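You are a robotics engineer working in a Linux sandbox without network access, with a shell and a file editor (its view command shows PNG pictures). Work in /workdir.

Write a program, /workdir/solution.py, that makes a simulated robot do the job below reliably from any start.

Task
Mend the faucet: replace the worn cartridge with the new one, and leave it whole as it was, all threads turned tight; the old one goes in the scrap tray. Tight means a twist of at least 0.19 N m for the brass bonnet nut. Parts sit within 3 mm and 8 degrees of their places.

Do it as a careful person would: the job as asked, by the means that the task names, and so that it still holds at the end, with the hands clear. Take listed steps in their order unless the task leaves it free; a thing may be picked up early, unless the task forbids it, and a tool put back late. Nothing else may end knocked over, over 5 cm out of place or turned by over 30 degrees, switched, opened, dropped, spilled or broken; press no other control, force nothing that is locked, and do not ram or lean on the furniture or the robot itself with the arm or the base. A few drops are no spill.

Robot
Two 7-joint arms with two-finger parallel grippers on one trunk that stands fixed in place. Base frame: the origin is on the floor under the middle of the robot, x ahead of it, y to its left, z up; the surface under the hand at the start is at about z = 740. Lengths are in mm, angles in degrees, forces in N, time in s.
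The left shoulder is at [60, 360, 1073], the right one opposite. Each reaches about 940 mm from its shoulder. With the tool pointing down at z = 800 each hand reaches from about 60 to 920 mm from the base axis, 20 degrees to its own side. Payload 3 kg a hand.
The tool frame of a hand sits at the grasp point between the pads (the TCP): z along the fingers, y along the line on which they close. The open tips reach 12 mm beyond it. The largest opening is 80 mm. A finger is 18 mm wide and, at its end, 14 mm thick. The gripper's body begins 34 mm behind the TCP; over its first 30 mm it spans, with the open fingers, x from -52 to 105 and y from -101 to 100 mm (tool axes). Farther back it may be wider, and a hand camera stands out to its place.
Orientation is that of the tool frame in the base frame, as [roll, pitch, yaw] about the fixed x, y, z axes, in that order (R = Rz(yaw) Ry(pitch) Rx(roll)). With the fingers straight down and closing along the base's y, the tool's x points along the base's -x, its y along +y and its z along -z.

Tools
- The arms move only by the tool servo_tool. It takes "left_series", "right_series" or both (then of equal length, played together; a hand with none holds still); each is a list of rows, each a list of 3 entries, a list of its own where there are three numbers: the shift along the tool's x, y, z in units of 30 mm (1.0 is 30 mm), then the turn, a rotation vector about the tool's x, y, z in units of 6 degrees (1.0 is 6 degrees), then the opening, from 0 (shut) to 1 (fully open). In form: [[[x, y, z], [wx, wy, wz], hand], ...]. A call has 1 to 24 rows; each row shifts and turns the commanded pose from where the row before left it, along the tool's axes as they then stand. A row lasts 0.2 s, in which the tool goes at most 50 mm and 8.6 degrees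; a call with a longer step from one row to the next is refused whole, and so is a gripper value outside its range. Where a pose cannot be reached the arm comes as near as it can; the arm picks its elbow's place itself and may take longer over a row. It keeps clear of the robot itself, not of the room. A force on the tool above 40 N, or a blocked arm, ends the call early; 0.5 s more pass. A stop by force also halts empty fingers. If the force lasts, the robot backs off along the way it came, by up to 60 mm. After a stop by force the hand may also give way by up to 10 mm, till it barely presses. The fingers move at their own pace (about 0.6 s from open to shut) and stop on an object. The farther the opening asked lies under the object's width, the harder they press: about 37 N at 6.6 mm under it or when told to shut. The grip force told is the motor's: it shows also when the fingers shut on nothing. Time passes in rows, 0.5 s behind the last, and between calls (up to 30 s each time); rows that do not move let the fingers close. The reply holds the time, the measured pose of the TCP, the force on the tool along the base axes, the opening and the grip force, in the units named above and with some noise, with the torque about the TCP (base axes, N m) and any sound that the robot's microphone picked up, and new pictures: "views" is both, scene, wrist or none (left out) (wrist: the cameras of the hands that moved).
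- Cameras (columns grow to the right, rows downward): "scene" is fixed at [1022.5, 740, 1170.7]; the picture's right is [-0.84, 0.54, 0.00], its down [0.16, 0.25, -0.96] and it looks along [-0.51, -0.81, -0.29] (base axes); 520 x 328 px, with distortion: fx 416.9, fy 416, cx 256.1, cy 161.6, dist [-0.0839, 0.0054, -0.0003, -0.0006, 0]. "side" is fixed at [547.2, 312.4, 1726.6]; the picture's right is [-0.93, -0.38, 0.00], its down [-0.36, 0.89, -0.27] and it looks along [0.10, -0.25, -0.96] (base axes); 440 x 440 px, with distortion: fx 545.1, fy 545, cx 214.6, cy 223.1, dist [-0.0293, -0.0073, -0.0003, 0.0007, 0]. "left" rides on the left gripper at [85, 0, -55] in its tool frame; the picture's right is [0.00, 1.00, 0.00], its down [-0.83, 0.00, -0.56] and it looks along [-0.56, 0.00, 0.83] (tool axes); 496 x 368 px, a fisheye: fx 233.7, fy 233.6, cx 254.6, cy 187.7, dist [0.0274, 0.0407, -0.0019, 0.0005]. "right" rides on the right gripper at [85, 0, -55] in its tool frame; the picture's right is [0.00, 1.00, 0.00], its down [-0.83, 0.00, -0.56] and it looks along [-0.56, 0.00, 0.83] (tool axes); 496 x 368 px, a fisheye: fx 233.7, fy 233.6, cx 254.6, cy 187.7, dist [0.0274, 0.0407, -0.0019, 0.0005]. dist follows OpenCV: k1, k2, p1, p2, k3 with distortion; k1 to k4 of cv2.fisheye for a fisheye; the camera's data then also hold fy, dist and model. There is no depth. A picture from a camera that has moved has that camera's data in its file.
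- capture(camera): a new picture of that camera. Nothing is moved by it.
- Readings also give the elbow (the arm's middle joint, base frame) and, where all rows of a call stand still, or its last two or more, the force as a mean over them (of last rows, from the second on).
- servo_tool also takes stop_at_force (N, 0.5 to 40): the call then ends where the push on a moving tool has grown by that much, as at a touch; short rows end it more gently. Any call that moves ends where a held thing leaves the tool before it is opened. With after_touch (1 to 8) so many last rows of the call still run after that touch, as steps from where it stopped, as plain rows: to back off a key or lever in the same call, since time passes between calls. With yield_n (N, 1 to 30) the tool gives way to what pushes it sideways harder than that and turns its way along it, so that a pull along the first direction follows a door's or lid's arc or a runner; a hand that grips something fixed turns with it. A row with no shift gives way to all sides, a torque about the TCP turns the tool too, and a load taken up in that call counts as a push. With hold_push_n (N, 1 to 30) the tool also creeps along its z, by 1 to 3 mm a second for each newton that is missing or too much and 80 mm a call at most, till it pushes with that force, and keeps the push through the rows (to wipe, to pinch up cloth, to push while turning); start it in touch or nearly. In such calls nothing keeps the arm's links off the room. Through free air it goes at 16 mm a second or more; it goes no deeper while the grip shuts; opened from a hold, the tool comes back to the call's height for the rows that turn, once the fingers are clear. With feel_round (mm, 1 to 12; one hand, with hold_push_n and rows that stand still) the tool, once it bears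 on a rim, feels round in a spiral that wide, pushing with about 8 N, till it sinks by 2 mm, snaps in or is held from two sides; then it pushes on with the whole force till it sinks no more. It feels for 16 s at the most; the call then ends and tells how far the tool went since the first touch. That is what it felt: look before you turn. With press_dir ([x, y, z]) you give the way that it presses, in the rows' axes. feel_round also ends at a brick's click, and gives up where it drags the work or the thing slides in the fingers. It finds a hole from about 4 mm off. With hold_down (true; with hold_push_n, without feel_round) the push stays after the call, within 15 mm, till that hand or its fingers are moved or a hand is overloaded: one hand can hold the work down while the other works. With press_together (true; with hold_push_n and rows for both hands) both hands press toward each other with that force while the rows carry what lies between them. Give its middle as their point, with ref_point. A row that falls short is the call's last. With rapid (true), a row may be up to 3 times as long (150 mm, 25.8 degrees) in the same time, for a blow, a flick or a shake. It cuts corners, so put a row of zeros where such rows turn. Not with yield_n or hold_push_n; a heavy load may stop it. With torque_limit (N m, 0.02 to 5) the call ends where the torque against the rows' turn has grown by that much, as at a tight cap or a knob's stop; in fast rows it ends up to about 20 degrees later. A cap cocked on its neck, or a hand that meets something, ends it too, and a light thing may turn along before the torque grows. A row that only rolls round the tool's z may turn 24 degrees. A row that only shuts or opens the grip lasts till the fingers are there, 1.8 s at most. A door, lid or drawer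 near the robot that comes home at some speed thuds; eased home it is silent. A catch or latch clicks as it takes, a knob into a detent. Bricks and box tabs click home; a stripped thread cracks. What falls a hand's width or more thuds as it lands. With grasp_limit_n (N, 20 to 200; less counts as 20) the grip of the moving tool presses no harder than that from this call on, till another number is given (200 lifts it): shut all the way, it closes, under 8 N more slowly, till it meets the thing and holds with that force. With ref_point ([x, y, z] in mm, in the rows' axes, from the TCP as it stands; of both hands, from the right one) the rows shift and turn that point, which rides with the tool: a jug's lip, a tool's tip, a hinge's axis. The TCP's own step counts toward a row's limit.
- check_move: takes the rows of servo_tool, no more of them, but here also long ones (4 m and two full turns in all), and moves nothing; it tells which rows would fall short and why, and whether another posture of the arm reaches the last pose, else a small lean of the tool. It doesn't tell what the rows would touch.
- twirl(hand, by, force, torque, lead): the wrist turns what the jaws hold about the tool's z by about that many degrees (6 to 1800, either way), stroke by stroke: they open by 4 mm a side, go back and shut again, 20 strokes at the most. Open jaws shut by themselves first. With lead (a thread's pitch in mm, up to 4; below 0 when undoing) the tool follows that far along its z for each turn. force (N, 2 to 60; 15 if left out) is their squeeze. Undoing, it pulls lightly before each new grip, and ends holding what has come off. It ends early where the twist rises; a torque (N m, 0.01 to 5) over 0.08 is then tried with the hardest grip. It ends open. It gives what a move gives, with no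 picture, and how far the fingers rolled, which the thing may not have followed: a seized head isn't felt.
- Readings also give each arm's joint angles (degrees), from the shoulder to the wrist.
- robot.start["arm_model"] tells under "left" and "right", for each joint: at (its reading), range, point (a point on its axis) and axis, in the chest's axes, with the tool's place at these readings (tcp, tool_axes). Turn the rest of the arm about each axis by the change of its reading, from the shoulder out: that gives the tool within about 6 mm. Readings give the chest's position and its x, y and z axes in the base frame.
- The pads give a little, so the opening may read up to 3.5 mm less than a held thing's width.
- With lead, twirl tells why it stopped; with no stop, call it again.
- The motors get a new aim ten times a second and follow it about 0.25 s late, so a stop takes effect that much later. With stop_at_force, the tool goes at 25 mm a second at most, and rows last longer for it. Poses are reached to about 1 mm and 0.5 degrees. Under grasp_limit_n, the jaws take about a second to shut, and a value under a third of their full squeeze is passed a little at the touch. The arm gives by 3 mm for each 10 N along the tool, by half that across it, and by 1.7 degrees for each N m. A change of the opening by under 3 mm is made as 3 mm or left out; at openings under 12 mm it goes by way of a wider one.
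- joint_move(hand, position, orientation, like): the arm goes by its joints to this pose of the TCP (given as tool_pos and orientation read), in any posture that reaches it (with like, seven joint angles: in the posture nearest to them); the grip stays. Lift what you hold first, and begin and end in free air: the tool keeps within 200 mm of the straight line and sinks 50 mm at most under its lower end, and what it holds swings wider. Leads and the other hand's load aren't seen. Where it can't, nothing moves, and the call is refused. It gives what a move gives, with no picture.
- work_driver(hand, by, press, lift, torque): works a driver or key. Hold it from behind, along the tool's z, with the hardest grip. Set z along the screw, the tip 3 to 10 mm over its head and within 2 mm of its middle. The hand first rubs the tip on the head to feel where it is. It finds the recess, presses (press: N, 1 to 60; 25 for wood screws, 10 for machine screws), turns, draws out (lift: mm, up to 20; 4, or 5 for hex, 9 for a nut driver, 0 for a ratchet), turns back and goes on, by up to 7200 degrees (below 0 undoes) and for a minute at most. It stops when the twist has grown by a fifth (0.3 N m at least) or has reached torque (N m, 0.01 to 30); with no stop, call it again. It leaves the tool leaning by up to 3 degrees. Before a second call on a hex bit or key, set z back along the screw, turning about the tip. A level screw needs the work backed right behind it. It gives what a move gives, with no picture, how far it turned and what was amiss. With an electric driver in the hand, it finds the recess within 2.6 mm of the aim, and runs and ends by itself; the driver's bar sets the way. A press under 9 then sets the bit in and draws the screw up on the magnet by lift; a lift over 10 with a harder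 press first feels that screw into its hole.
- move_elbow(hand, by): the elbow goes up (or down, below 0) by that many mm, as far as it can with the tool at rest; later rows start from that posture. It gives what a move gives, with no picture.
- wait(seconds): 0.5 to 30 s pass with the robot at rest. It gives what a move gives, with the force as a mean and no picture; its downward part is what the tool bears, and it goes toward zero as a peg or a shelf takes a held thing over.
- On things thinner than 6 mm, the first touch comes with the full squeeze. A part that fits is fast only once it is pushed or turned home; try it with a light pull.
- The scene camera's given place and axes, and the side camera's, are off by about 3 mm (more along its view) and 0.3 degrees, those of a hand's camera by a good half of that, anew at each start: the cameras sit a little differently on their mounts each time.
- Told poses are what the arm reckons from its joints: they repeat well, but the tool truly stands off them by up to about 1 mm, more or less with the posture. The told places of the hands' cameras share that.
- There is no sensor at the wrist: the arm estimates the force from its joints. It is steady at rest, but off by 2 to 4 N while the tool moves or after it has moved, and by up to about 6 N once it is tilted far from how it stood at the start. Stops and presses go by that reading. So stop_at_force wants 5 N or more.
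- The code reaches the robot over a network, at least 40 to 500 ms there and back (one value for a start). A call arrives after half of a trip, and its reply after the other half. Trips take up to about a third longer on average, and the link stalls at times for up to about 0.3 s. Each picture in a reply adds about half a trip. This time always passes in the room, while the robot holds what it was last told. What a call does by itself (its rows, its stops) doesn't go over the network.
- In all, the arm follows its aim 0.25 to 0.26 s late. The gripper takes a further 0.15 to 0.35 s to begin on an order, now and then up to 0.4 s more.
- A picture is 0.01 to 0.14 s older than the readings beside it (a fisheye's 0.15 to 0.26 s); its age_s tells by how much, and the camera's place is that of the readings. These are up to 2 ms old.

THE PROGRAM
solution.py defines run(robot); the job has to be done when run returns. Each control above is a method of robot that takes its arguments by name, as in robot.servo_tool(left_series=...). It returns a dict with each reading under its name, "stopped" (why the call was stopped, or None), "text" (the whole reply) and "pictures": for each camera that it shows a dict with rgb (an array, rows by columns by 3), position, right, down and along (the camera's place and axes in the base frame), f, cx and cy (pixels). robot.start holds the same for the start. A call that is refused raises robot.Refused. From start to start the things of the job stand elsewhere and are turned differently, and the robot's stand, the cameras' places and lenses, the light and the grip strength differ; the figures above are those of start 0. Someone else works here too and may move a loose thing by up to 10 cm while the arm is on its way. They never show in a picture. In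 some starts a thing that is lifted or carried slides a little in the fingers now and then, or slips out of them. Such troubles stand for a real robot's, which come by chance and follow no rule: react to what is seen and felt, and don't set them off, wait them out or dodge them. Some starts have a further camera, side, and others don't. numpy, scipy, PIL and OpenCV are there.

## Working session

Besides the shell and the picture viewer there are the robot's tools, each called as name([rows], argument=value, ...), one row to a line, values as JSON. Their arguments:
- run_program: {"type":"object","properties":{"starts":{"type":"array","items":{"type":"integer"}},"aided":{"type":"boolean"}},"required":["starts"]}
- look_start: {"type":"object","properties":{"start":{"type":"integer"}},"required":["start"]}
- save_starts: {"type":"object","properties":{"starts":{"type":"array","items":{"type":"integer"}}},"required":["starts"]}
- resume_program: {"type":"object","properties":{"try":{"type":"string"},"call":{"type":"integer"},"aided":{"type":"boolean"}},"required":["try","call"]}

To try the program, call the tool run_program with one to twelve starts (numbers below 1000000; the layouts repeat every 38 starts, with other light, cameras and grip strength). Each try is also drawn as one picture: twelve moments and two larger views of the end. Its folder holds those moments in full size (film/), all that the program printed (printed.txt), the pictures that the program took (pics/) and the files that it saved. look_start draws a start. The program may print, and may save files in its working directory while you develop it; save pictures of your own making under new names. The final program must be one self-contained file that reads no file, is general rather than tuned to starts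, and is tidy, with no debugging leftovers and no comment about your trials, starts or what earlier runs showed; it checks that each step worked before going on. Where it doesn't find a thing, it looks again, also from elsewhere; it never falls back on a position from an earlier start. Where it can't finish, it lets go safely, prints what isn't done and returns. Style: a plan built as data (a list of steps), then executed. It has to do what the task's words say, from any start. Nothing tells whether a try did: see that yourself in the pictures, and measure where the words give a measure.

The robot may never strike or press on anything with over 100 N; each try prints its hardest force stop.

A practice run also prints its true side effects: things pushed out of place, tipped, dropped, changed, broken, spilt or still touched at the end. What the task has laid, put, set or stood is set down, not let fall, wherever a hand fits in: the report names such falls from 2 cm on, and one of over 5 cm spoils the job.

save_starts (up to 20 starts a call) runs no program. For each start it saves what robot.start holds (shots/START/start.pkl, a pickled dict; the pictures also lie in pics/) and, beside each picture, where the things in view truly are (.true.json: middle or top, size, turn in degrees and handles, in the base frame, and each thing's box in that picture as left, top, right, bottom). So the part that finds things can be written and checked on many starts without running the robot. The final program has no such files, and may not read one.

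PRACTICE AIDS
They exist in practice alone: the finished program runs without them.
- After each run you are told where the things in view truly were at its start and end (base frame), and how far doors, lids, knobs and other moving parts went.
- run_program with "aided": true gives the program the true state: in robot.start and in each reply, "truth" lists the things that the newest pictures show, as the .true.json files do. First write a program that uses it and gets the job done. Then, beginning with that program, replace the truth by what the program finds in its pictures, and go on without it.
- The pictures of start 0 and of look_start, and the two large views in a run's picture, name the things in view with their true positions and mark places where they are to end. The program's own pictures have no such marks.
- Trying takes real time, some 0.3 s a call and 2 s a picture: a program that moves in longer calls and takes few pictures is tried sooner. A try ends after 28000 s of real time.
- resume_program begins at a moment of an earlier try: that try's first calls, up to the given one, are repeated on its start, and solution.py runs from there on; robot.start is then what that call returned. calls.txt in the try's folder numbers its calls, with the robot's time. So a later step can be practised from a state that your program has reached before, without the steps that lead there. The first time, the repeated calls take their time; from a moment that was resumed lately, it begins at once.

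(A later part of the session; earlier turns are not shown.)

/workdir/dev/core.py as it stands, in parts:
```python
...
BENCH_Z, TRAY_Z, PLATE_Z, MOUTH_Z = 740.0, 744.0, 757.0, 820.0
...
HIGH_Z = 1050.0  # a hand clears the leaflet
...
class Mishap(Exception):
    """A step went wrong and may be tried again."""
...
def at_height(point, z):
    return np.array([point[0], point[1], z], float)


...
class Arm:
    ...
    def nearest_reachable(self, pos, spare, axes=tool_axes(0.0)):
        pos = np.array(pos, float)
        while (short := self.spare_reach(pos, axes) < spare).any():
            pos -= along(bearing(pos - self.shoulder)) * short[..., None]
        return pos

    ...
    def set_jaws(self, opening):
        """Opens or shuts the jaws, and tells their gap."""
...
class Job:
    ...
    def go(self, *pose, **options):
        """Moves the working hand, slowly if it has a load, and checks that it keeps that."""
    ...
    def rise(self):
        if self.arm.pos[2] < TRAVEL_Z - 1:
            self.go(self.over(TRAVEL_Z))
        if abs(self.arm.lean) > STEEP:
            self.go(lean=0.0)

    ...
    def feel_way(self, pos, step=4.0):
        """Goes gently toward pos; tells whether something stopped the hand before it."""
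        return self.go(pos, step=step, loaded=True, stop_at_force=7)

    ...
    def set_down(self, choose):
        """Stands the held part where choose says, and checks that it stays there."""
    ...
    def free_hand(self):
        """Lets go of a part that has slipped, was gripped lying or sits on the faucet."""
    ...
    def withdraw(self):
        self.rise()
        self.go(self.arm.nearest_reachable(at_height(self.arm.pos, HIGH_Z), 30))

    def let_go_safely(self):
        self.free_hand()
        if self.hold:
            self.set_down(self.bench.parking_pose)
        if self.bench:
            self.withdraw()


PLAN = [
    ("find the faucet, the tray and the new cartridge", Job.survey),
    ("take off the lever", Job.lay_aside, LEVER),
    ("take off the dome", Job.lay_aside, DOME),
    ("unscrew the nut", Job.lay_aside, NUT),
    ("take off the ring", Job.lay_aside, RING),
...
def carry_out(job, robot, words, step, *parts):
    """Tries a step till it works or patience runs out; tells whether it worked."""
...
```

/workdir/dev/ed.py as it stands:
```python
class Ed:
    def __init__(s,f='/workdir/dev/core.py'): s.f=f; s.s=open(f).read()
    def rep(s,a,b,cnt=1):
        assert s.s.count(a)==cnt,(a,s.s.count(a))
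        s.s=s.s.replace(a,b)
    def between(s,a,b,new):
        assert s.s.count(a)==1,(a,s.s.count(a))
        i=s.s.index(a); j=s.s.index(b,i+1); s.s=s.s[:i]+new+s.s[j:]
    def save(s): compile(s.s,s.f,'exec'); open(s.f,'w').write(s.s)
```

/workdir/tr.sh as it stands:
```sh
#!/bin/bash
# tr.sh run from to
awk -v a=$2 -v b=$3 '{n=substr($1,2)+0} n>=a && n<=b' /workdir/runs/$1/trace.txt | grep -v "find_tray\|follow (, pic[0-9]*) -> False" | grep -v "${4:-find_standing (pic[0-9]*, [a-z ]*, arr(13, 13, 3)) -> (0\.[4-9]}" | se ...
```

```bash
cd /workdir && cat > e1.py <<'E'
import sys; sys.path.insert(0,'dev')
from ed import Ed
e=Ed()
e.rep('''    def let_go_safely(self):
        self.free_hand()
        if self.hold:
            self.set_down(self.bench.parking_pose)
        if self.bench:
            self.withdraw()
''','''    def park_load(self):
        self.free_hand()
        if self.hold:
            self.set_down(self.bench.parking_pose)

    def unload_here(self):
        """Lowers what the hand still holds onto whatever is under it."""
        if self.hold and self.feel_way(at_height(self.arm.pos, BENCH_Z)):
            width, self.hold = self.hold.width, None
            self.arm.set_jaws(width + 16)
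''')
e.rep('''    def withdraw(self):
        self.rise()
        self.go(self.arm.nearest_reachable(at_height(self.arm.pos, HIGH_Z), 30))
''','''    def withdraw(self):
        if self.bench:
            self.rise()
            self.go(self.arm.nearest_reachable(at_height(self.arm.pos, HIGH_Z), 30))
''')
e.rep('''def run(robot):
    job = Job(robot)
    for index, entry in enumerate(PLAN):
        if not carry_out(job, robot, *entry):
            try:
                job.let_go_safely()
            except (Mishap, robot.Refused) as mishap:
                print(f"While letting go: {mishap}.")
''','''def let_go_safely(job, robot):
    for step in (job.park_load, job.unload_here, job.withdraw):
        try:
            step()
        except (Mishap, robot.Refused) as mishap:
            print(f"While letting go: {mishap}.")


def run(robot):
    job = Job(robot)
    for index, entry in enumerate(PLAN):
        if not carry_out(job, robot, *entry):
            let_go_safely(job, robot)
''')
e.save()
E
python3 e1.py && cp dev/core.py dev/core_v17.py && tail -75 dev/core.py
cat > dev/giveup.py <<'E'
"""Dev test of the give-up path: every set-down fails."""
import core as C, wrap as W
def run(robot):
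    down=C.Job.come_down
    def d(job,pose,z):
        if job.hold: raise C.Mishap('no way down')
        return down(job,pose,z)
    C.Job.come_down=d
    W.run(robot)
E
cat > solution.py <<'E'
import sys; sys.path.insert(0,'/workdir/dev')
import giveup
def run(robot): giveup.run(robot)
E
```

```text
            twist = arm.twist()
            self.release()
            if full and twist - arm.twist() > TIGHT:
                return self.check_seated(part)
            self.regrip(part, middle + 125)
        raise Mishap("the nut does not get tight")

    def put_on(self, part):
        self.lower_onto_faucet(part)
        self.release()

    def withdraw(self):
        if self.bench:
            self.rise()
            self.go(self.arm.nearest_reachable(at_height(self.arm.pos, HIGH_Z), 30))

    def park_load(self):
        self.free_hand()
        if self.hold:
            self.set_down(self.bench.parking_pose)

    def unload_here(self):
        """Lowers what the hand still holds onto whatever is under it."""
        if self.hold and self.feel_way(at_height(self.arm.pos, BENCH_Z)):
            width, self.hold = self.hold.width, None
            self.arm.set_jaws(width + 16)


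PLAN = [
    ("find the faucet, the tray and the new cartridge", Job.survey),
    ("take off the lever", Job.lay_aside, LEVER),
    ("take off the dome", Job.lay_aside, DOME),
    ("unscrew the nut", Job.lay_aside, NUT),
    ("take off the ring", Job.lay_aside, RING),
    ("put the worn cartridge in the tray", Job.scrap, WORN),
    ("push in the new cartridge", Job.fit, NEW),
    ("put the ring back", Job.fit, RING),
    ("put the nut back", Job.put_on, NUT),
    ("tighten the nut", Job.tighten, NUT),
    ("push the dome back on", Job.fit, DOME),
    ("push the lever back on", Job.fit, LEVER),
    ("take the hand away", Job.withdraw),
]


def carry_out(job, robot, words, step, *parts):
    """Tries a step till it works or patience runs out; tells whether it worked."""
    patience = 7
    while patience > 0:
        try:
            job.recover()
            step(job, *parts)
            return True
        except (Mishap, robot.Refused) as mishap:
            print(f"While trying to {words}: {mishap}.")
            patience -= 3 if isinstance(mishap, Unseen) else 1
    return False


def let_go_safely(job, robot):
    for step in (job.park_load, job.unload_here, job.withdraw):
        try:
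            step()
        except (Mishap, robot.Refused) as mishap:
            print(f"While letting go: {mishap}.")


def run(robot):
    job = Job(robot)
    for index, entry in enumerate(PLAN):
        if not carry_out(job, robot, *entry):
            let_go_safely(job, robot)
            print("Not done:", "; ".join(words for words, *_ in PLAN[index:]) + ".")
            return
    print("The faucet is mended.")
```

run_program(starts=[3], aided=true)

```text
start 3: the program ran to its end; ended at 140 s after 73 calls; force stops 0; side effects: none; picture: runs/089_start3/film.png
truly, at the start (base frame, mm): new cartridge middle [597.0, -114.0, 777.0], turned -143.0 degrees; faucet lever middle [644.0, 36.0, 879.0], turned -135.0 degrees; chrome dome middle [619.0, 11.0, 834.0], turned -135.0 degrees; scrap tray top [670.0, 180.0, 744.0], turned -136.0 degrees; scrap tray middle [670.0, 180.0, 752.0], turned -136.0 degrees; blue liner tile middle [745.0, 321.0, 748.0], turned -45.0 degrees; green tile middle [764.0, 391.0, 745.0], turned -135.0 degrees; patterned tile middle [820.0, 335.0, 745.0], turned 45.0 degrees; blue liner tile middle [841.0, 226.0, 748.0], turned -45.0 degrees; green tile middle [820.0, 447.0, 745.0], turned -135.0 degrees; long white tile middle [894.0, 261.0, 745.0], turned -45.0 degrees; patterned tile middle [876.0, 391.0, 745.0], turned -135.0 degrees; faucet leaflet middle [861.0, -160.0, 873.0], turned -144.0 degrees
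truly, at the end (base frame, mm): new cartridge middle [597.0, -114.0, 777.0], turned -143.0 degrees; faucet lever middle [455.0, 62.0, 760.0], turned 14.0 degrees; brass bonnet nut middle [619.0, 11.0, 833.0], turned -135.0 degrees; chrome dome middle [474.0, -14.0, 764.0], turned -15.0 degrees; worn cartridge middle [620.0, 9.0, 839.0], turned -135.0 degrees; scrap tray top [670.0, 180.0, 744.0], turned -136.0 degrees; scrap tray middle [670.0, 180.0, 752.0], turned -136.0 degrees
[35] take off the lever: the arm was stopped (stopped in row 11 (left hand): the held thing left the tool).
[55] take off the dome: no way down.
[57] take off the dome: no way down.
[59] take off the dome: no way down.
[61] take off the dome: no way down.
[63] take off the dome: no way down.
[65] take off the dome: no way down.
[67] take off the dome: no way down.
[69] While letting go: no way down.
[73] Not done: take off the dome; unscrew the nut; take off the ring; put the worn cartridge in the tray; push in the new car
```

```bash
cd /workdir && cat > solution.py <<'E'
import sys; sys.path.insert(0,'/workdir/dev')
import toppler
def run(robot): toppler.run(robot,share=0.55,seed=2,helper=0)
E
```

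```text
(no output)
```

run_program(starts=[1,5,12,19,26,30,33,36], aided=true)

```text
start 1: the program ran to its end; ended at 789 s after 418 calls; force stops 0; side effects: none; picture: runs/090_start1/film.png
truly, at the start (base frame, mm): new cartridge middle [675.0, -82.0, 777.0], turned 163.0 degrees; faucet lever middle [780.0, -70.0, 879.0], turned -90.0 degrees; chrome dome middle [780.0, -105.0, 834.0], turned -90.0 degrees; scrap tray top [734.0, 60.0, 744.0], turned -58.0 degrees; blue liner tile middle [650.0, 204.0, 748.0], turned 0.0 degrees; green tile middle [614.0, 267.0, 745.0], turned -90.0 degrees; patterned tile middle [693.0, 267.0, 745.0], turned 90.0 degrees; scrap tray middle [734.0, 60.0, 752.0], turned -58.0 degrees; green tile middle [614.0, 346.0, 745.0], turned -90.0 degrees; blue liner tile middle [785.0, 204.0, 748.0], turned 0.0 degrees; patterned tile middle [693.0, 346.0, 745.0], turned -90.0 degrees; long white tile middle [798.0, 267.0, 745.0], turned 0.0 degrees; long white tile middle [798.0, 346.0, 745.0], turned 0.0 degrees
truly, at the end (base frame, mm): new cartridge middle [782.0, -105.0, 839.0], turned -90.0 degrees; faucet lever middle [781.0, -69.0, 879.0], turned -90.0 degrees; chrome dome middle [780.0, -105.0, 834.0], turned -90.0 degrees; worn cartridge middle [717.0, 71.0, 781.0], turned 180.0 degrees; scrap tray top [734.0, 60.0, 744.0], turned -58.0 degrees; scrap tray middle [734.0, 60.0, 752.0], turned -58.0 degrees; faucet leaflet middle [1082.0, -47.0, 873.0], turned -104.0 degrees; blue liner tile middle [785.0, 204.0, 748.0], turned 0.0 degrees
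[41] TOPPLE lever 
[132] take off the ring: the arm was stopped (out of reach).
[418] The faucet is mended.

start 5: the program ran to its end; ended at 730 s after 379 calls; force stops 0; side effects: none; picture: runs/090_start5/film.png
truly, at the start (base frame, mm): new cartridge middle [437.0, 3.0, 777.0], turned 56.0 degrees; faucet lever middle [644.0, -35.0, 879.0], turned -135.0 degrees; chrome dome middle [619.0, -60.0, 834.0], turned -135.0 degrees; scrap tray top [661.0, 122.0, 744.0], turned -168.0 degrees; scrap tray middle [661.0, 122.0, 752.0], turned -168.0 degrees; blue liner tile middle [745.0, 250.0, 748.0], turned -45.0 degrees; faucet leaflet middle [912.0, -207.0, 873.0], turned -124.0 degrees; green tile middle [764.0, 320.0, 745.0], turned -135.0 degrees
truly, at the end (base frame, mm): new cartridge middle [620.0, -62.0, 839.0], turned -135.0 degrees; faucet lever middle [644.0, -36.0, 879.0], turned -135.0 degrees; chrome dome middle [619.0, -60.0, 834.0], turned -134.0 degrees; worn cartridge middle [664.0, 120.0, 781.0], turned -150.0 degrees; scrap tray top [661.0, 122.0, 744.0], turned -168.0 degrees; scrap tray middle [661.0, 122.0, 752.0], turned -168.0 degrees; faucet leaflet middle [912.0, -207.0, 873.0], turned -124.0 degrees; blue liner tile middle [841.0, 155.0, 748.0], turned -45.0 degrees
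[41] TOPPLE lever 
[134] TOPPLE ring 
[379] The faucet is mended.

start 12: the program ran to its end; ended at 561 s after 310 calls; force stops 0; side effects: none; picture: runs/090_start12/film.png
truly, at the start (base frame, mm): new cartridge middle [597.0, -69.0, 777.0], turned 156.0 degrees; faucet lever middle [714.0, -106.0, 879.0], turned -135.0 degrees; chrome dome middle [689.0, -131.0, 834.0], turned -135.0 degrees; scrap tray top [700.0, 50.0, 744.0], turned -131.0 degrees; scrap tray middle [700.0, 50.0, 752.0], turned -131.0 degrees
truly, at the end (base frame, mm): new cartridge middle [691.0, -132.0, 839.0], turned -135.0 degrees; faucet lever middle [715.0, -106.0, 879.0], turned -135.0 degrees; chrome dome middle [689.0, -131.0, 834.0], turned -135.0 degrees; worn cartridge middle [704.0, 49.0, 781.0], turned -120.0 degrees; scrap tray top [700.0, 50.0, 744.0], turned -131.0 degrees; scrap tray middle [700.0, 50.0, 752.0], turned -131.0 degrees; faucet leaflet middle [1004.0, -258.0, 873.0], turned -145.0 degrees; blue liner tile middle [911.0, 84.0, 748.0], turned -45.0 degrees
[107] TOPPLE nut 
[310] The faucet is mended.

start 19: the program ran to its end; ended at 705 s after 319 calls; force stops 0; side effects: none; picture: runs/090_start19/film.png
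truly, at the start (base frame, mm): new cartridge middle [766.0, 123.0, 777.0], turned 154.0 degrees; faucet lever middle [644.0, 36.0, 879.0], turned -135.0 degrees; chrome dome middle [619.0, 11.0, 834.0], turned -135.0 degrees; scrap tray top [650.0, 183.0, 744.0], turned -142.0 degrees; scrap tray middle [650.0, 183.0, 752.0], turned -142.0 degrees; blue liner tile middle [745.0, 321.0, 748.0], turned -45.0 degrees; green tile middle [764.0, 391.0, 745.0], turned -135.0 degrees; blue liner tile middle [841.0, 226.0, 748.0], turned -45.0 degrees; patterned tile middle [820.0, 335.0, 745.0], turned 45.0 degrees; faucet leaflet middle [845.0, -126.0, 873.0], turned -129.0 degrees
truly, at the end (base frame, mm): new cartridge middle [620.0, 9.0, 839.0], turned -135.0 degrees; faucet lever middle [644.0, 35.0, 879.0], turned -135.0 degrees; chrome dome middle [619.0, 11.0, 834.0], turned -134.0 degrees; worn cartridge middle [651.0, 181.0, 781.0], turned -150.0 degrees; scrap tray top [650.0, 183.0, 744.0], turned -142.0 degrees; faucet leaflet middle [845.0, -126.0, 873.0], turned -129.0 degrees; scrap tray middle [650.0, 183.0, 752.0], turned -142.0 degrees; blue liner tile middle [841.0, 226.0, 748.0], turned -45.0 degrees
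[319] The faucet is mended.

start 26: the program ran to its end; ended at 1466 s after 365 calls; force stops 0; side effects: none; picture: runs/090_start26/film.png
truly, at the start (base frame, mm): new cartridge middle [614.0, -111.0, 777.0], turned 94.0 degrees; faucet lever middle [644.0, 36.0, 879.0], turned -135.0 degrees; chrome dome middle [619.0, 11.0, 834.0], turned -135.0 degrees; scrap tray top [683.0, 177.0, 744.0], turned -163.0 degrees; scrap tray middle [683.0, 177.0, 752.0], turned -163.0 degrees; blue liner tile middle [745.0, 321.0, 748.0], turned -45.0 degrees; green tile middle [764.0, 391.0, 745.0], turned -135.0 degrees
truly, at the end (base frame, mm): new cartridge middle [614.0, -111.0, 777.0], turned 94.0 degrees; faucet lever middle [30.0, -208.0, 66.0], turned 177.0 degrees; brass bonnet nut middle [619.0, 11.0, 833.0], turned -135.0 degrees; chrome dome middle [619.0, 11.0, 834.0], turned -135.0 degrees; worn cartridge middle [620.0, 9.0, 839.0], turned -135.0 degrees; scrap tray top [683.0, 177.0, 744.0], turned -163.0 degrees; scrap tray middle [683.0, 177.0, 752.0], turned -163.0 degrees; faucet leaflet middle [911.0, -46.0, 873.0], turned -132.0 degrees
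[41] TOPPLE lever 
[133] take off the lever: the lever is not to be seen.
[364] take off the lever: the lever is not to be seen.
[365] Not done: take off the lever; take off the dome; unscrew the nut; take off the ring; put the worn cartridge in the tray;

start 30: the program ran to its end; ended at 827 s after 407 calls; force stops 0; side effects: none; picture: runs/090_start30/film.png
truly, at the start (base frame, mm): new cartridge middle [547.0, -119.0, 777.0], turned 130.0 degrees; faucet lever middle [644.0, -35.0, 879.0], turned -135.0 degrees; chrome dome middle [619.0, -60.0, 834.0], turned -135.0 degrees; scrap tray top [656.0, 81.0, 744.0], turned -110.0 degrees; faucet leaflet middle [805.0, -169.0, 873.0], turned -132.0 degrees; scrap tray middle [656.0, 81.0, 752.0], turned -110.0 degrees; blue liner tile middle [745.0, 250.0, 748.0], turned -45.0 degrees
truly, at the end (base frame, mm): new cartridge middle [620.0, -61.0, 839.0], turned -135.0 degrees; faucet lever middle [644.0, -34.0, 879.0], turned -135.0 degrees; chrome dome middle [619.0, -60.0, 834.0], turned -131.0 degrees; worn cartridge middle [659.0, 78.0, 781.0], turned 180.0 degrees; scrap tray top [656.0, 81.0, 744.0], turned -110.0 degrees; faucet leaflet middle [805.0, -169.0, 873.0], turned -132.0 degrees; scrap tray middle [656.0, 81.0, 752.0], turned -110.0 degrees; blue liner tile middle [841.0, 155.0, 748.0], turned -45.0 degrees
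[41] TOPPLE lever 
[67] TOPPLE dome 
[128] TOPPLE nut 
[407] The faucet is mended.

start 33: the program ran to its end; ended at 825 s after 430 calls; force stops 0; side effects: none; picture: runs/090_start33/film.png
truly, at the start (base frame, mm): new cartridge middle [663.0, 117.0, 777.0], turned -134.0 degrees; faucet lever middle [644.0, -35.0, 879.0], turned -135.0 degrees; chrome dome middle [619.0, -60.0, 834.0], turned -135.0 degrees; scrap tray top [525.0, 69.0, 744.0], turned -130.0 degrees; scrap tray middle [525.0, 69.0, 752.0], turned -130.0 degrees; blue liner tile middle [745.0, 250.0, 748.0], turned -45.0 degrees; green tile middle [764.0, 320.0, 745.0], turned -135.0 degrees
truly, at the end (base frame, mm): new cartridge middle [620.0, -61.0, 839.0], turned -133.0 degrees; faucet lever middle [643.0, -34.0, 879.0], turned -133.0 degrees; chrome dome middle [619.0, -60.0, 834.0], turned -133.0 degrees; worn cartridge middle [526.0, 67.0, 781.0], turned -100.0 degrees; scrap tray top [525.0, 69.0, 744.0], turned -130.0 degrees; scrap tray middle [525.0, 69.0, 752.0], turned -130.0 degrees; faucet leaflet middle [915.0, -224.0, 873.0], turned -137.0 degrees; blue liner tile middle [841.0, 155.0, 748.0], turned -45.0 degrees
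[59] TOPPLE dome 
[127] TOPPLE nut 
[153] TOPPLE ring 
[228] put the ring back: the arm was stopped (stopped in row 17 (right hand): the held thing left the tool).
[430] The faucet is mended.

start 36: the program ran to its end; ended at 660 s after 339 calls; force stops 0; side effects: none; picture: runs/090_start36/film.png
truly, at the start (base frame, mm): new cartridge middle [611.0, -190.0, 777.0], turned 151.0 degrees; faucet lever middle [679.0, -70.0, 879.0], turned -135.0 degrees; chrome dome middle [654.0, -95.0, 834.0], turned -135.0 degrees; scrap tray top [573.0, 11.0, 744.0], turned 163.0 degrees; scrap tray middle [573.0, 11.0, 752.0], turned 163.0 degrees; blue liner tile middle [781.0, 215.0, 748.0], turned -45.0 degrees; green tile middle [800.0, 285.0, 745.0], turned -135.0 degrees; patterned tile middle [856.0, 229.0, 745.0], turned 45.0 degrees; blue liner tile middle [876.0, 119.0, 748.0], turned -45.0 degrees; faucet leaflet middle [907.0, -200.0, 873.0], turned -151.0 degrees; green tile middle [856.0, 341.0, 745.0], turned -135.0 degrees; long white tile middle [930.0, 155.0, 745.0], turned -45.0 degrees
truly, at the end (base frame, mm): new cartridge middle [656.0, -97.0, 839.0], turned -135.0 degrees; faucet lever middle [680.0, -70.0, 879.0], turned -135.0 degrees; chrome dome middle [654.0, -95.0, 834.0], turned -135.0 degrees; worn cartridge middle [574.0, 11.0, 781.0], turned -100.0 degrees; scrap tray top [573.0, 11.0, 744.0], turned 163.0 degrees; scrap tray middle [573.0, 11.0, 752.0], turned 163.0 degrees; faucet leaflet middle [907.0, -200.0, 873.0], turned -151.0 degrees; blue liner tile middle [876.0, 119.0, 748.0], turned -45.0 degrees
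[38] take off the lever: the arm was stopped (out of reach).
[114] TOPPLE nut 
[339] The faucet is mended.
```

```bash
cd /workdir && cp dev/core_v17.py solution.py && ./tr.sh 090_start26 32 50 | cut -c1-230; echo; ./tr.sh 090_start1 127 134 | cut -c1-200; echo; ./tr.sh 090_start36 34 39 | cut -c1-200; grep -n -i thud runs/090_start26/trace.txt | cut -c1-220 | head
```

```text
[32]    mv1 t50.9 [619.1, 10.2, 881.8] [180.0, -0.1, 44.9] F[-0.4, 0.4, -0.3] Tz0.22 g44.5   
[33]    mv10 t53.6 [618.5, 9.8, 896.0] [180.0, -0.1, 44.9] F[-2.7, -0.5, -0.5] Tz0.06 g44.5   
[33] > set_down (, )
[33] best_pose (, lever, 28) -> ([462.6   10.36 761.  ], 44.97, 0.00)
[34]    mv24 t60.1 [531.0, 10.6, 844.7] [-179.8, -0.1, 145.8] F[-1.2, -1.8, 0.5] Tz0.13 g44.5   
[35]    mv15 t63.8 [462.3, 10.2, 796.4] [-180.0, -0.1, -135.3] F[-1.3, 0.4, -2.1] Tz0.19 g44.5   
[36]    mv8 t66.1 [462.2, 10.9, 869.5] [179.9, -0.1, -134.8] F[-1.0, -1.9, -4.4] Tz-0.03 g44.5   
[37]    mv6 t68.0 [462.5, 10.2, 869.7] [-179.6, -40.0, -135.2] F[-2.0, -1.4, -2.6] Tz0.16 g44.5   
[38]    mv18 t72.3 [463.0, 11.5, 801.2] [179.8, -40.1, -134.8] F[-0.7, -1.2, -1.2] Tz0.1 g44.5 {'saf': 7}  
[39]    mv1 t73.5 [463.0, 11.5, 801.3] [179.8, -40.1, -134.8] F[-0.6, -1.3, -0.2] Tz0.09 g58.5   
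[40]    mv7 t75.6 [462.4, 10.9, 870.7] [179.9, -40.0, -135.2] F[-1.7, -0.4, 1.4] Tz0.48 g58.5   ['heard: thud, thud']
[41]    mv1 t77.5 [462.4, 10.8, 870.8] [179.9, -40.1, -135.3] F[-1.7, -0.5, 1.4] Tz0.49 g0.0   
[41] PRINT TOPPLE lever 
[41] PRINT While trying to take off the lever: slip.
[42]    mv1 t79.0 [462.4, 10.7, 870.8] [179.9, -40.1, -135.3] F[-1.7, -0.6, 1.5] Tz0.48 g80.0   
[42] > stand_up (, lever)
[42] > locate (, lever)
[43]    mv2 t80.1 [462.7, 11.0, 935.4] [-180.0, -39.9, -135.1] F[0.1, -1.8, 0.3] Tz0.0 g80.0   
[44]    mv6 t82.2 [463.1, 10.2, 936.1] [-179.6, 0.0, -135.1] F[-2.6, -0.6, -2.4] Tz0.13 g80.0   
[45]    mv4 t83.6 [433.1, -23.8, 934.8] [179.9, 0.0, -135.8] F[-2.0, 0.4, -0.5] Tz0.06 g80.0   
[47]    mv14 t87.5 [429.1, 40.2, 935.0] [180.0, 0.1, 139.2] F[-2.2, -2.4, -0.3] Tz0.12 g80.0   
[49]    mv14 t91.3 [492.2, 44.3, 934.9] [-179.8, 0.1, 53.6] F[-1.0, -1.5, -1.3] Tz0.16 g80.0   

[127]    mv10 t265.4 [780.1, -106.2, 868.1] [-179.8, 0.2, -120.1] F[-0.2, -1.4, -1.7] Tz-0.1 g32.8   
[127] > set_down (, )
[127] best_pose (, ring, 28) -> ([660.37 146.11 754.5 ], -30.13, 0.00)
[128]    mv24 t272.1 [728.2, 3.7, 865.2] [179.9, 0.3, -159.5] F[-0.4, -0.9, -1.1] Tz0.29 g32.8   
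[129]    mv24 t277.6 [661.7, 142.0, 796.0] [179.9, 0.1, 151.5] F[-0.7, -1.7, -0.1] Tz-0.06 g32.8   
[130]    mv2 t278.9 [660.4, 145.7, 789.6] [179.9, 0.1, 150.0] F[-1.6, -2.1, 0.6] Tz0.1 g32.8   
[131]    mv9 t281.5 [660.2, 145.8, 869.8] [180.0, 0.1, 150.0] F[-0.7, 0.1, -0.6] Tz-0.1 g32.8   
[132]    mv4 t283.2 [659.0, 145.5, 870.1] [179.7, -17.8, 149.9] F[-0.9, -0.9, -0.4] Tz-0.1 g32.8   
[132] PRINT While trying to take off the ring: the arm was stopped (out of reach).
[132] STEP take off the ring
[132] > take (, ring)
[132] > set_down (, )
[132] best_pose (, ring, 28) -> ([660.37 146.11 754.5 ], -30.19, 0.00)
[133]    mv13 t287.3 [660.9, 145.2, 790.0] [-180.0, 0.1, 149.6] F[-1.9, -0.8, 0.0] Tz0.09 g32.8   
[134] find_held (pic134, Hold(ring,[ -0.   -0.  -14.5],p0.0,y30.0), [660.9 145.2 790. ]) -> (0.61, [  0.69  -0.39 -14.49], -1.29) 1.1s
[134] Hold(ring,[  0.69  -0.39 -14.49],p-1.3,y30.0)

[34]    mv24 t61.8 [666.4, 17.4, 838.0] [-179.8, 0.2, -127.8] F[-0.5, 0.2, -2.0] Tz-0.04 g44.7   
[35]    mv24 t67.3 [677.9, 120.6, 796.6] [179.9, -0.1, -179.9] F[-0.1, -1.0, -1.2] Tz-0.06 g44.7   
[36]    mv3 t68.6 [677.5, 121.0, 796.2] [179.9, -0.1, 165.5] F[-0.4, -0.9, -1.4] Tz-0.08 g44.7   
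[37]    mv8 t70.9 [678.1, 120.5, 869.4] [179.9, -0.2, 165.0] F[0.3, -0.1, -2.1] Tz0.0 g44.7   
[38]    mv4 t72.2 [676.2, 119.5, 869.5] [-180.0, -11.7, 164.6] F[0.7, 0.9, -0.6] Tz0.01 g44.7   
[38] PRINT While trying to take off the lever: the arm was stopped (out of reach).
[38] STEP take off the lever
[38] > take (, lever)
[38] > set_down (, )
[38] best_pose (, lever, 28) -> ([678.11 121.09 761.  ], -15.40, 0.00)
[39]    mv11 t75.6 [678.3, 122.0, 796.4] [179.7, 0.1, 164.6] F[-1.1, -1.4, -0.7] Tz-0.24 g44.7   
47:[40]    mv7 t75.6 [462.4, 10.9, 870.7] [179.9, -40.0, -135.2] F[-1.7, -0.4, 1.4] Tz0.48 g58.5   ['heard: thud, thud']
```

```bash
cd /workdir && for s in 1 5 12 19 30 33 36; do echo "== $s lets-down: $(grep -c '> let_down' runs/090_start$s/trace.txt)  tips: $(grep -c '> tip' runs/090_start$s/trace.txt)"; grep -E "STOP" runs/090_start$s/trace.txt | grep -v -E ": force|: torque|hold_push" | cut -c1-200; done
```

```text
== 1 lets-down: 0  tips: 0
== 5 lets-down: 0  tips: 0
== 12 lets-down: 0  tips: 0
== 19 lets-down: 0  tips: 0
== 30 lets-down: 0  tips: 0
== 33 lets-down: 0  tips: 0
[228]    mv24 t461.5 [756.0, -161.6, 820.5] [179.8, -7.9, -173.9] F[-0.5, 0.9, -1.2] Tz-0.02 g22.4  STOP stopped in row 17 (right hand): the held thing left the tool; the commanded pose is now the mea
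== 36 lets-down: 0  tips: 0
```

```bash
cd /workdir && for s in 1 5 12 30 33 36; do echo "== $s"; grep -E "TOPPLE|find_lying" runs/090_start$s/trace.txt | grep -v "range(0" | sed -E 's/\(\(pic[^)]*\), //; s/\(0, 18[^)]*\)\)//' | cut -c1-150; done; echo; for d in runs/088_start*; do echo "$d lets-down: $(grep -c '> let_down' $d/trace.txt) $(grep '> tip' $d/trace.txt | sed -E 's/^(\[[0-9]+\]) > tip \(, ([a-z ]+),.*/\1 \2/' | tr '\n' ';')"; done
```

```text
== 1
[41] PRINT TOPPLE lever 
[52] find_lying lever, arr(6391, 3),  -> (0.45, Pose([ 670.68 -223.53  753.3 ] tilt2 top>7 x[-0.57  0.82  0.02])) 10.8s
== 5
[41] PRINT TOPPLE lever 
[52] find_lying lever, arr(6128, 3),  -> (0.49, Pose([ 608.71 -254.9   753.38] tilt1 top>72 x[ 0.4  -0.92  0.01])) 9.4s
[134] PRINT TOPPLE ring 
[145] find_lying ring, arr(5823, 3),  -> (0.73, Pose([564.76  89.87 743.6 ] tilt1 top>113 x[1.   0.06 0.01])) 2.1s
[153] find_lying ring, arr(1089, 3),  -> (0.72, Pose([564.59  89.55 743.62] tilt179 top>-82 x[-0.18  0.98 -0.02])) 1.7s
== 12
[107] PRINT TOPPLE nut 
[118] find_lying nut, arr(5637, 3),  -> (0.57, Pose([ 542.91 -201.34  761.51] tilt0 top>-166 x[ 1. -0.  0.])) 2.1s
== 30
[41] PRINT TOPPLE lever 
[52] find_lying lever, arr(5982, 3),  -> (0.39, Pose([397.66 -43.95 754.69] tilt1 top>-25 x[ 0.97  0.24 -0.02])) 9.5s
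[67] PRINT TOPPLE dome 
[78] find_lying dome, arr(6077, 3),  -> (0.39, Pose([485.85  24.91 764.32] tilt1 top>-20 x[-0.6   0.8   0.02])) 16.0s
[128] PRINT TOPPLE nut 
[138] find_lying nut, arr(5871, 3),  -> (0.52, Pose([550.34  97.14 761.95] tilt0 top>-10 x[ 0.68 -0.73 -0.  ])) 2.5s
== 33
[59] PRINT TOPPLE dome 
[70] find_lying dome, arr(6418, 3),  -> (0.45, Pose([ 428.69 -123.13  763.25] tilt1 top>61 x[ 1.    0.03 -0.01])) 16.9s
[78] find_lying dome, arr(1089, 3),  -> (0.44, Pose([ 428.82 -122.76  763.52] tilt0 top>-171 x[0.56 0.83 0.  ])) 4.8s
[127] PRINT TOPPLE nut 
[138] find_lying nut, arr(5700, 3),  -> (0.57, Pose([ 521.95 -172.09  761.01] tilt1 top>145 x[1.   0.02 0.01])) 2.3s
[153] PRINT TOPPLE ring 
[164] find_lying ring, arr(5856, 3),  -> (0.63, Pose([ 747.47 -162.81  744.01] tilt1 top>-78 x[ 1.    0.06 -0.  ])) 1.5s
[172] find_lying ring, arr(1089, 3),  -> (0.61, Pose([ 747.16 -163.03  743.57] tilt178 top>-8 x[0.51 0.86 0.01])) 1.5s
[238] find_lying ring, arr(5270, 3),  -> (0.70, Pose([ 762.13 -160.11  743.65] tilt178 top>-12 x[ 1.   -0.08  0.03])) 1.5s
== 36
[114] PRINT TOPPLE nut 
[125] find_lying nut, arr(5355, 3),  -> (0.57, Pose([ 503.18 -146.18  760.96] tilt0 top>113 x[-1.    0.01 -0.  ])) 2.1s

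runs/088_start1 lets-down: 0 
runs/088_start16 lets-down: 1 [252] nut;
runs/088_start22 lets-down: 2 [198] dome;[302] ring;
runs/088_start26 lets-down: 1 [121] nut;
runs/088_start3 lets-down: 1 [91] dome;
runs/088_start30 lets-down: 14 [153] lever;[265] lever;[594] dome;[843] nut;[922] ring;[935] ring;[948] ring;[1081] ring;[1239] ring;[1372] ring;[1403] ring;[1424] ring;[1691] lever;
runs/088_start33 lets-down: 0 
runs/088_start9 lets-down: 0 
```

```bash
cd /workdir && cmp solution.py dev/core_v17.py && python3 -c "import ast;ast.parse(open('solution.py').read())" && grep -n -E "open\(|import (os|sys|pickle)|truth|workdir|start[0-9]" solution.py; ls runs | grep -E "start(18[0-9]|19[0-9])$"
```

```text
(no output)
```

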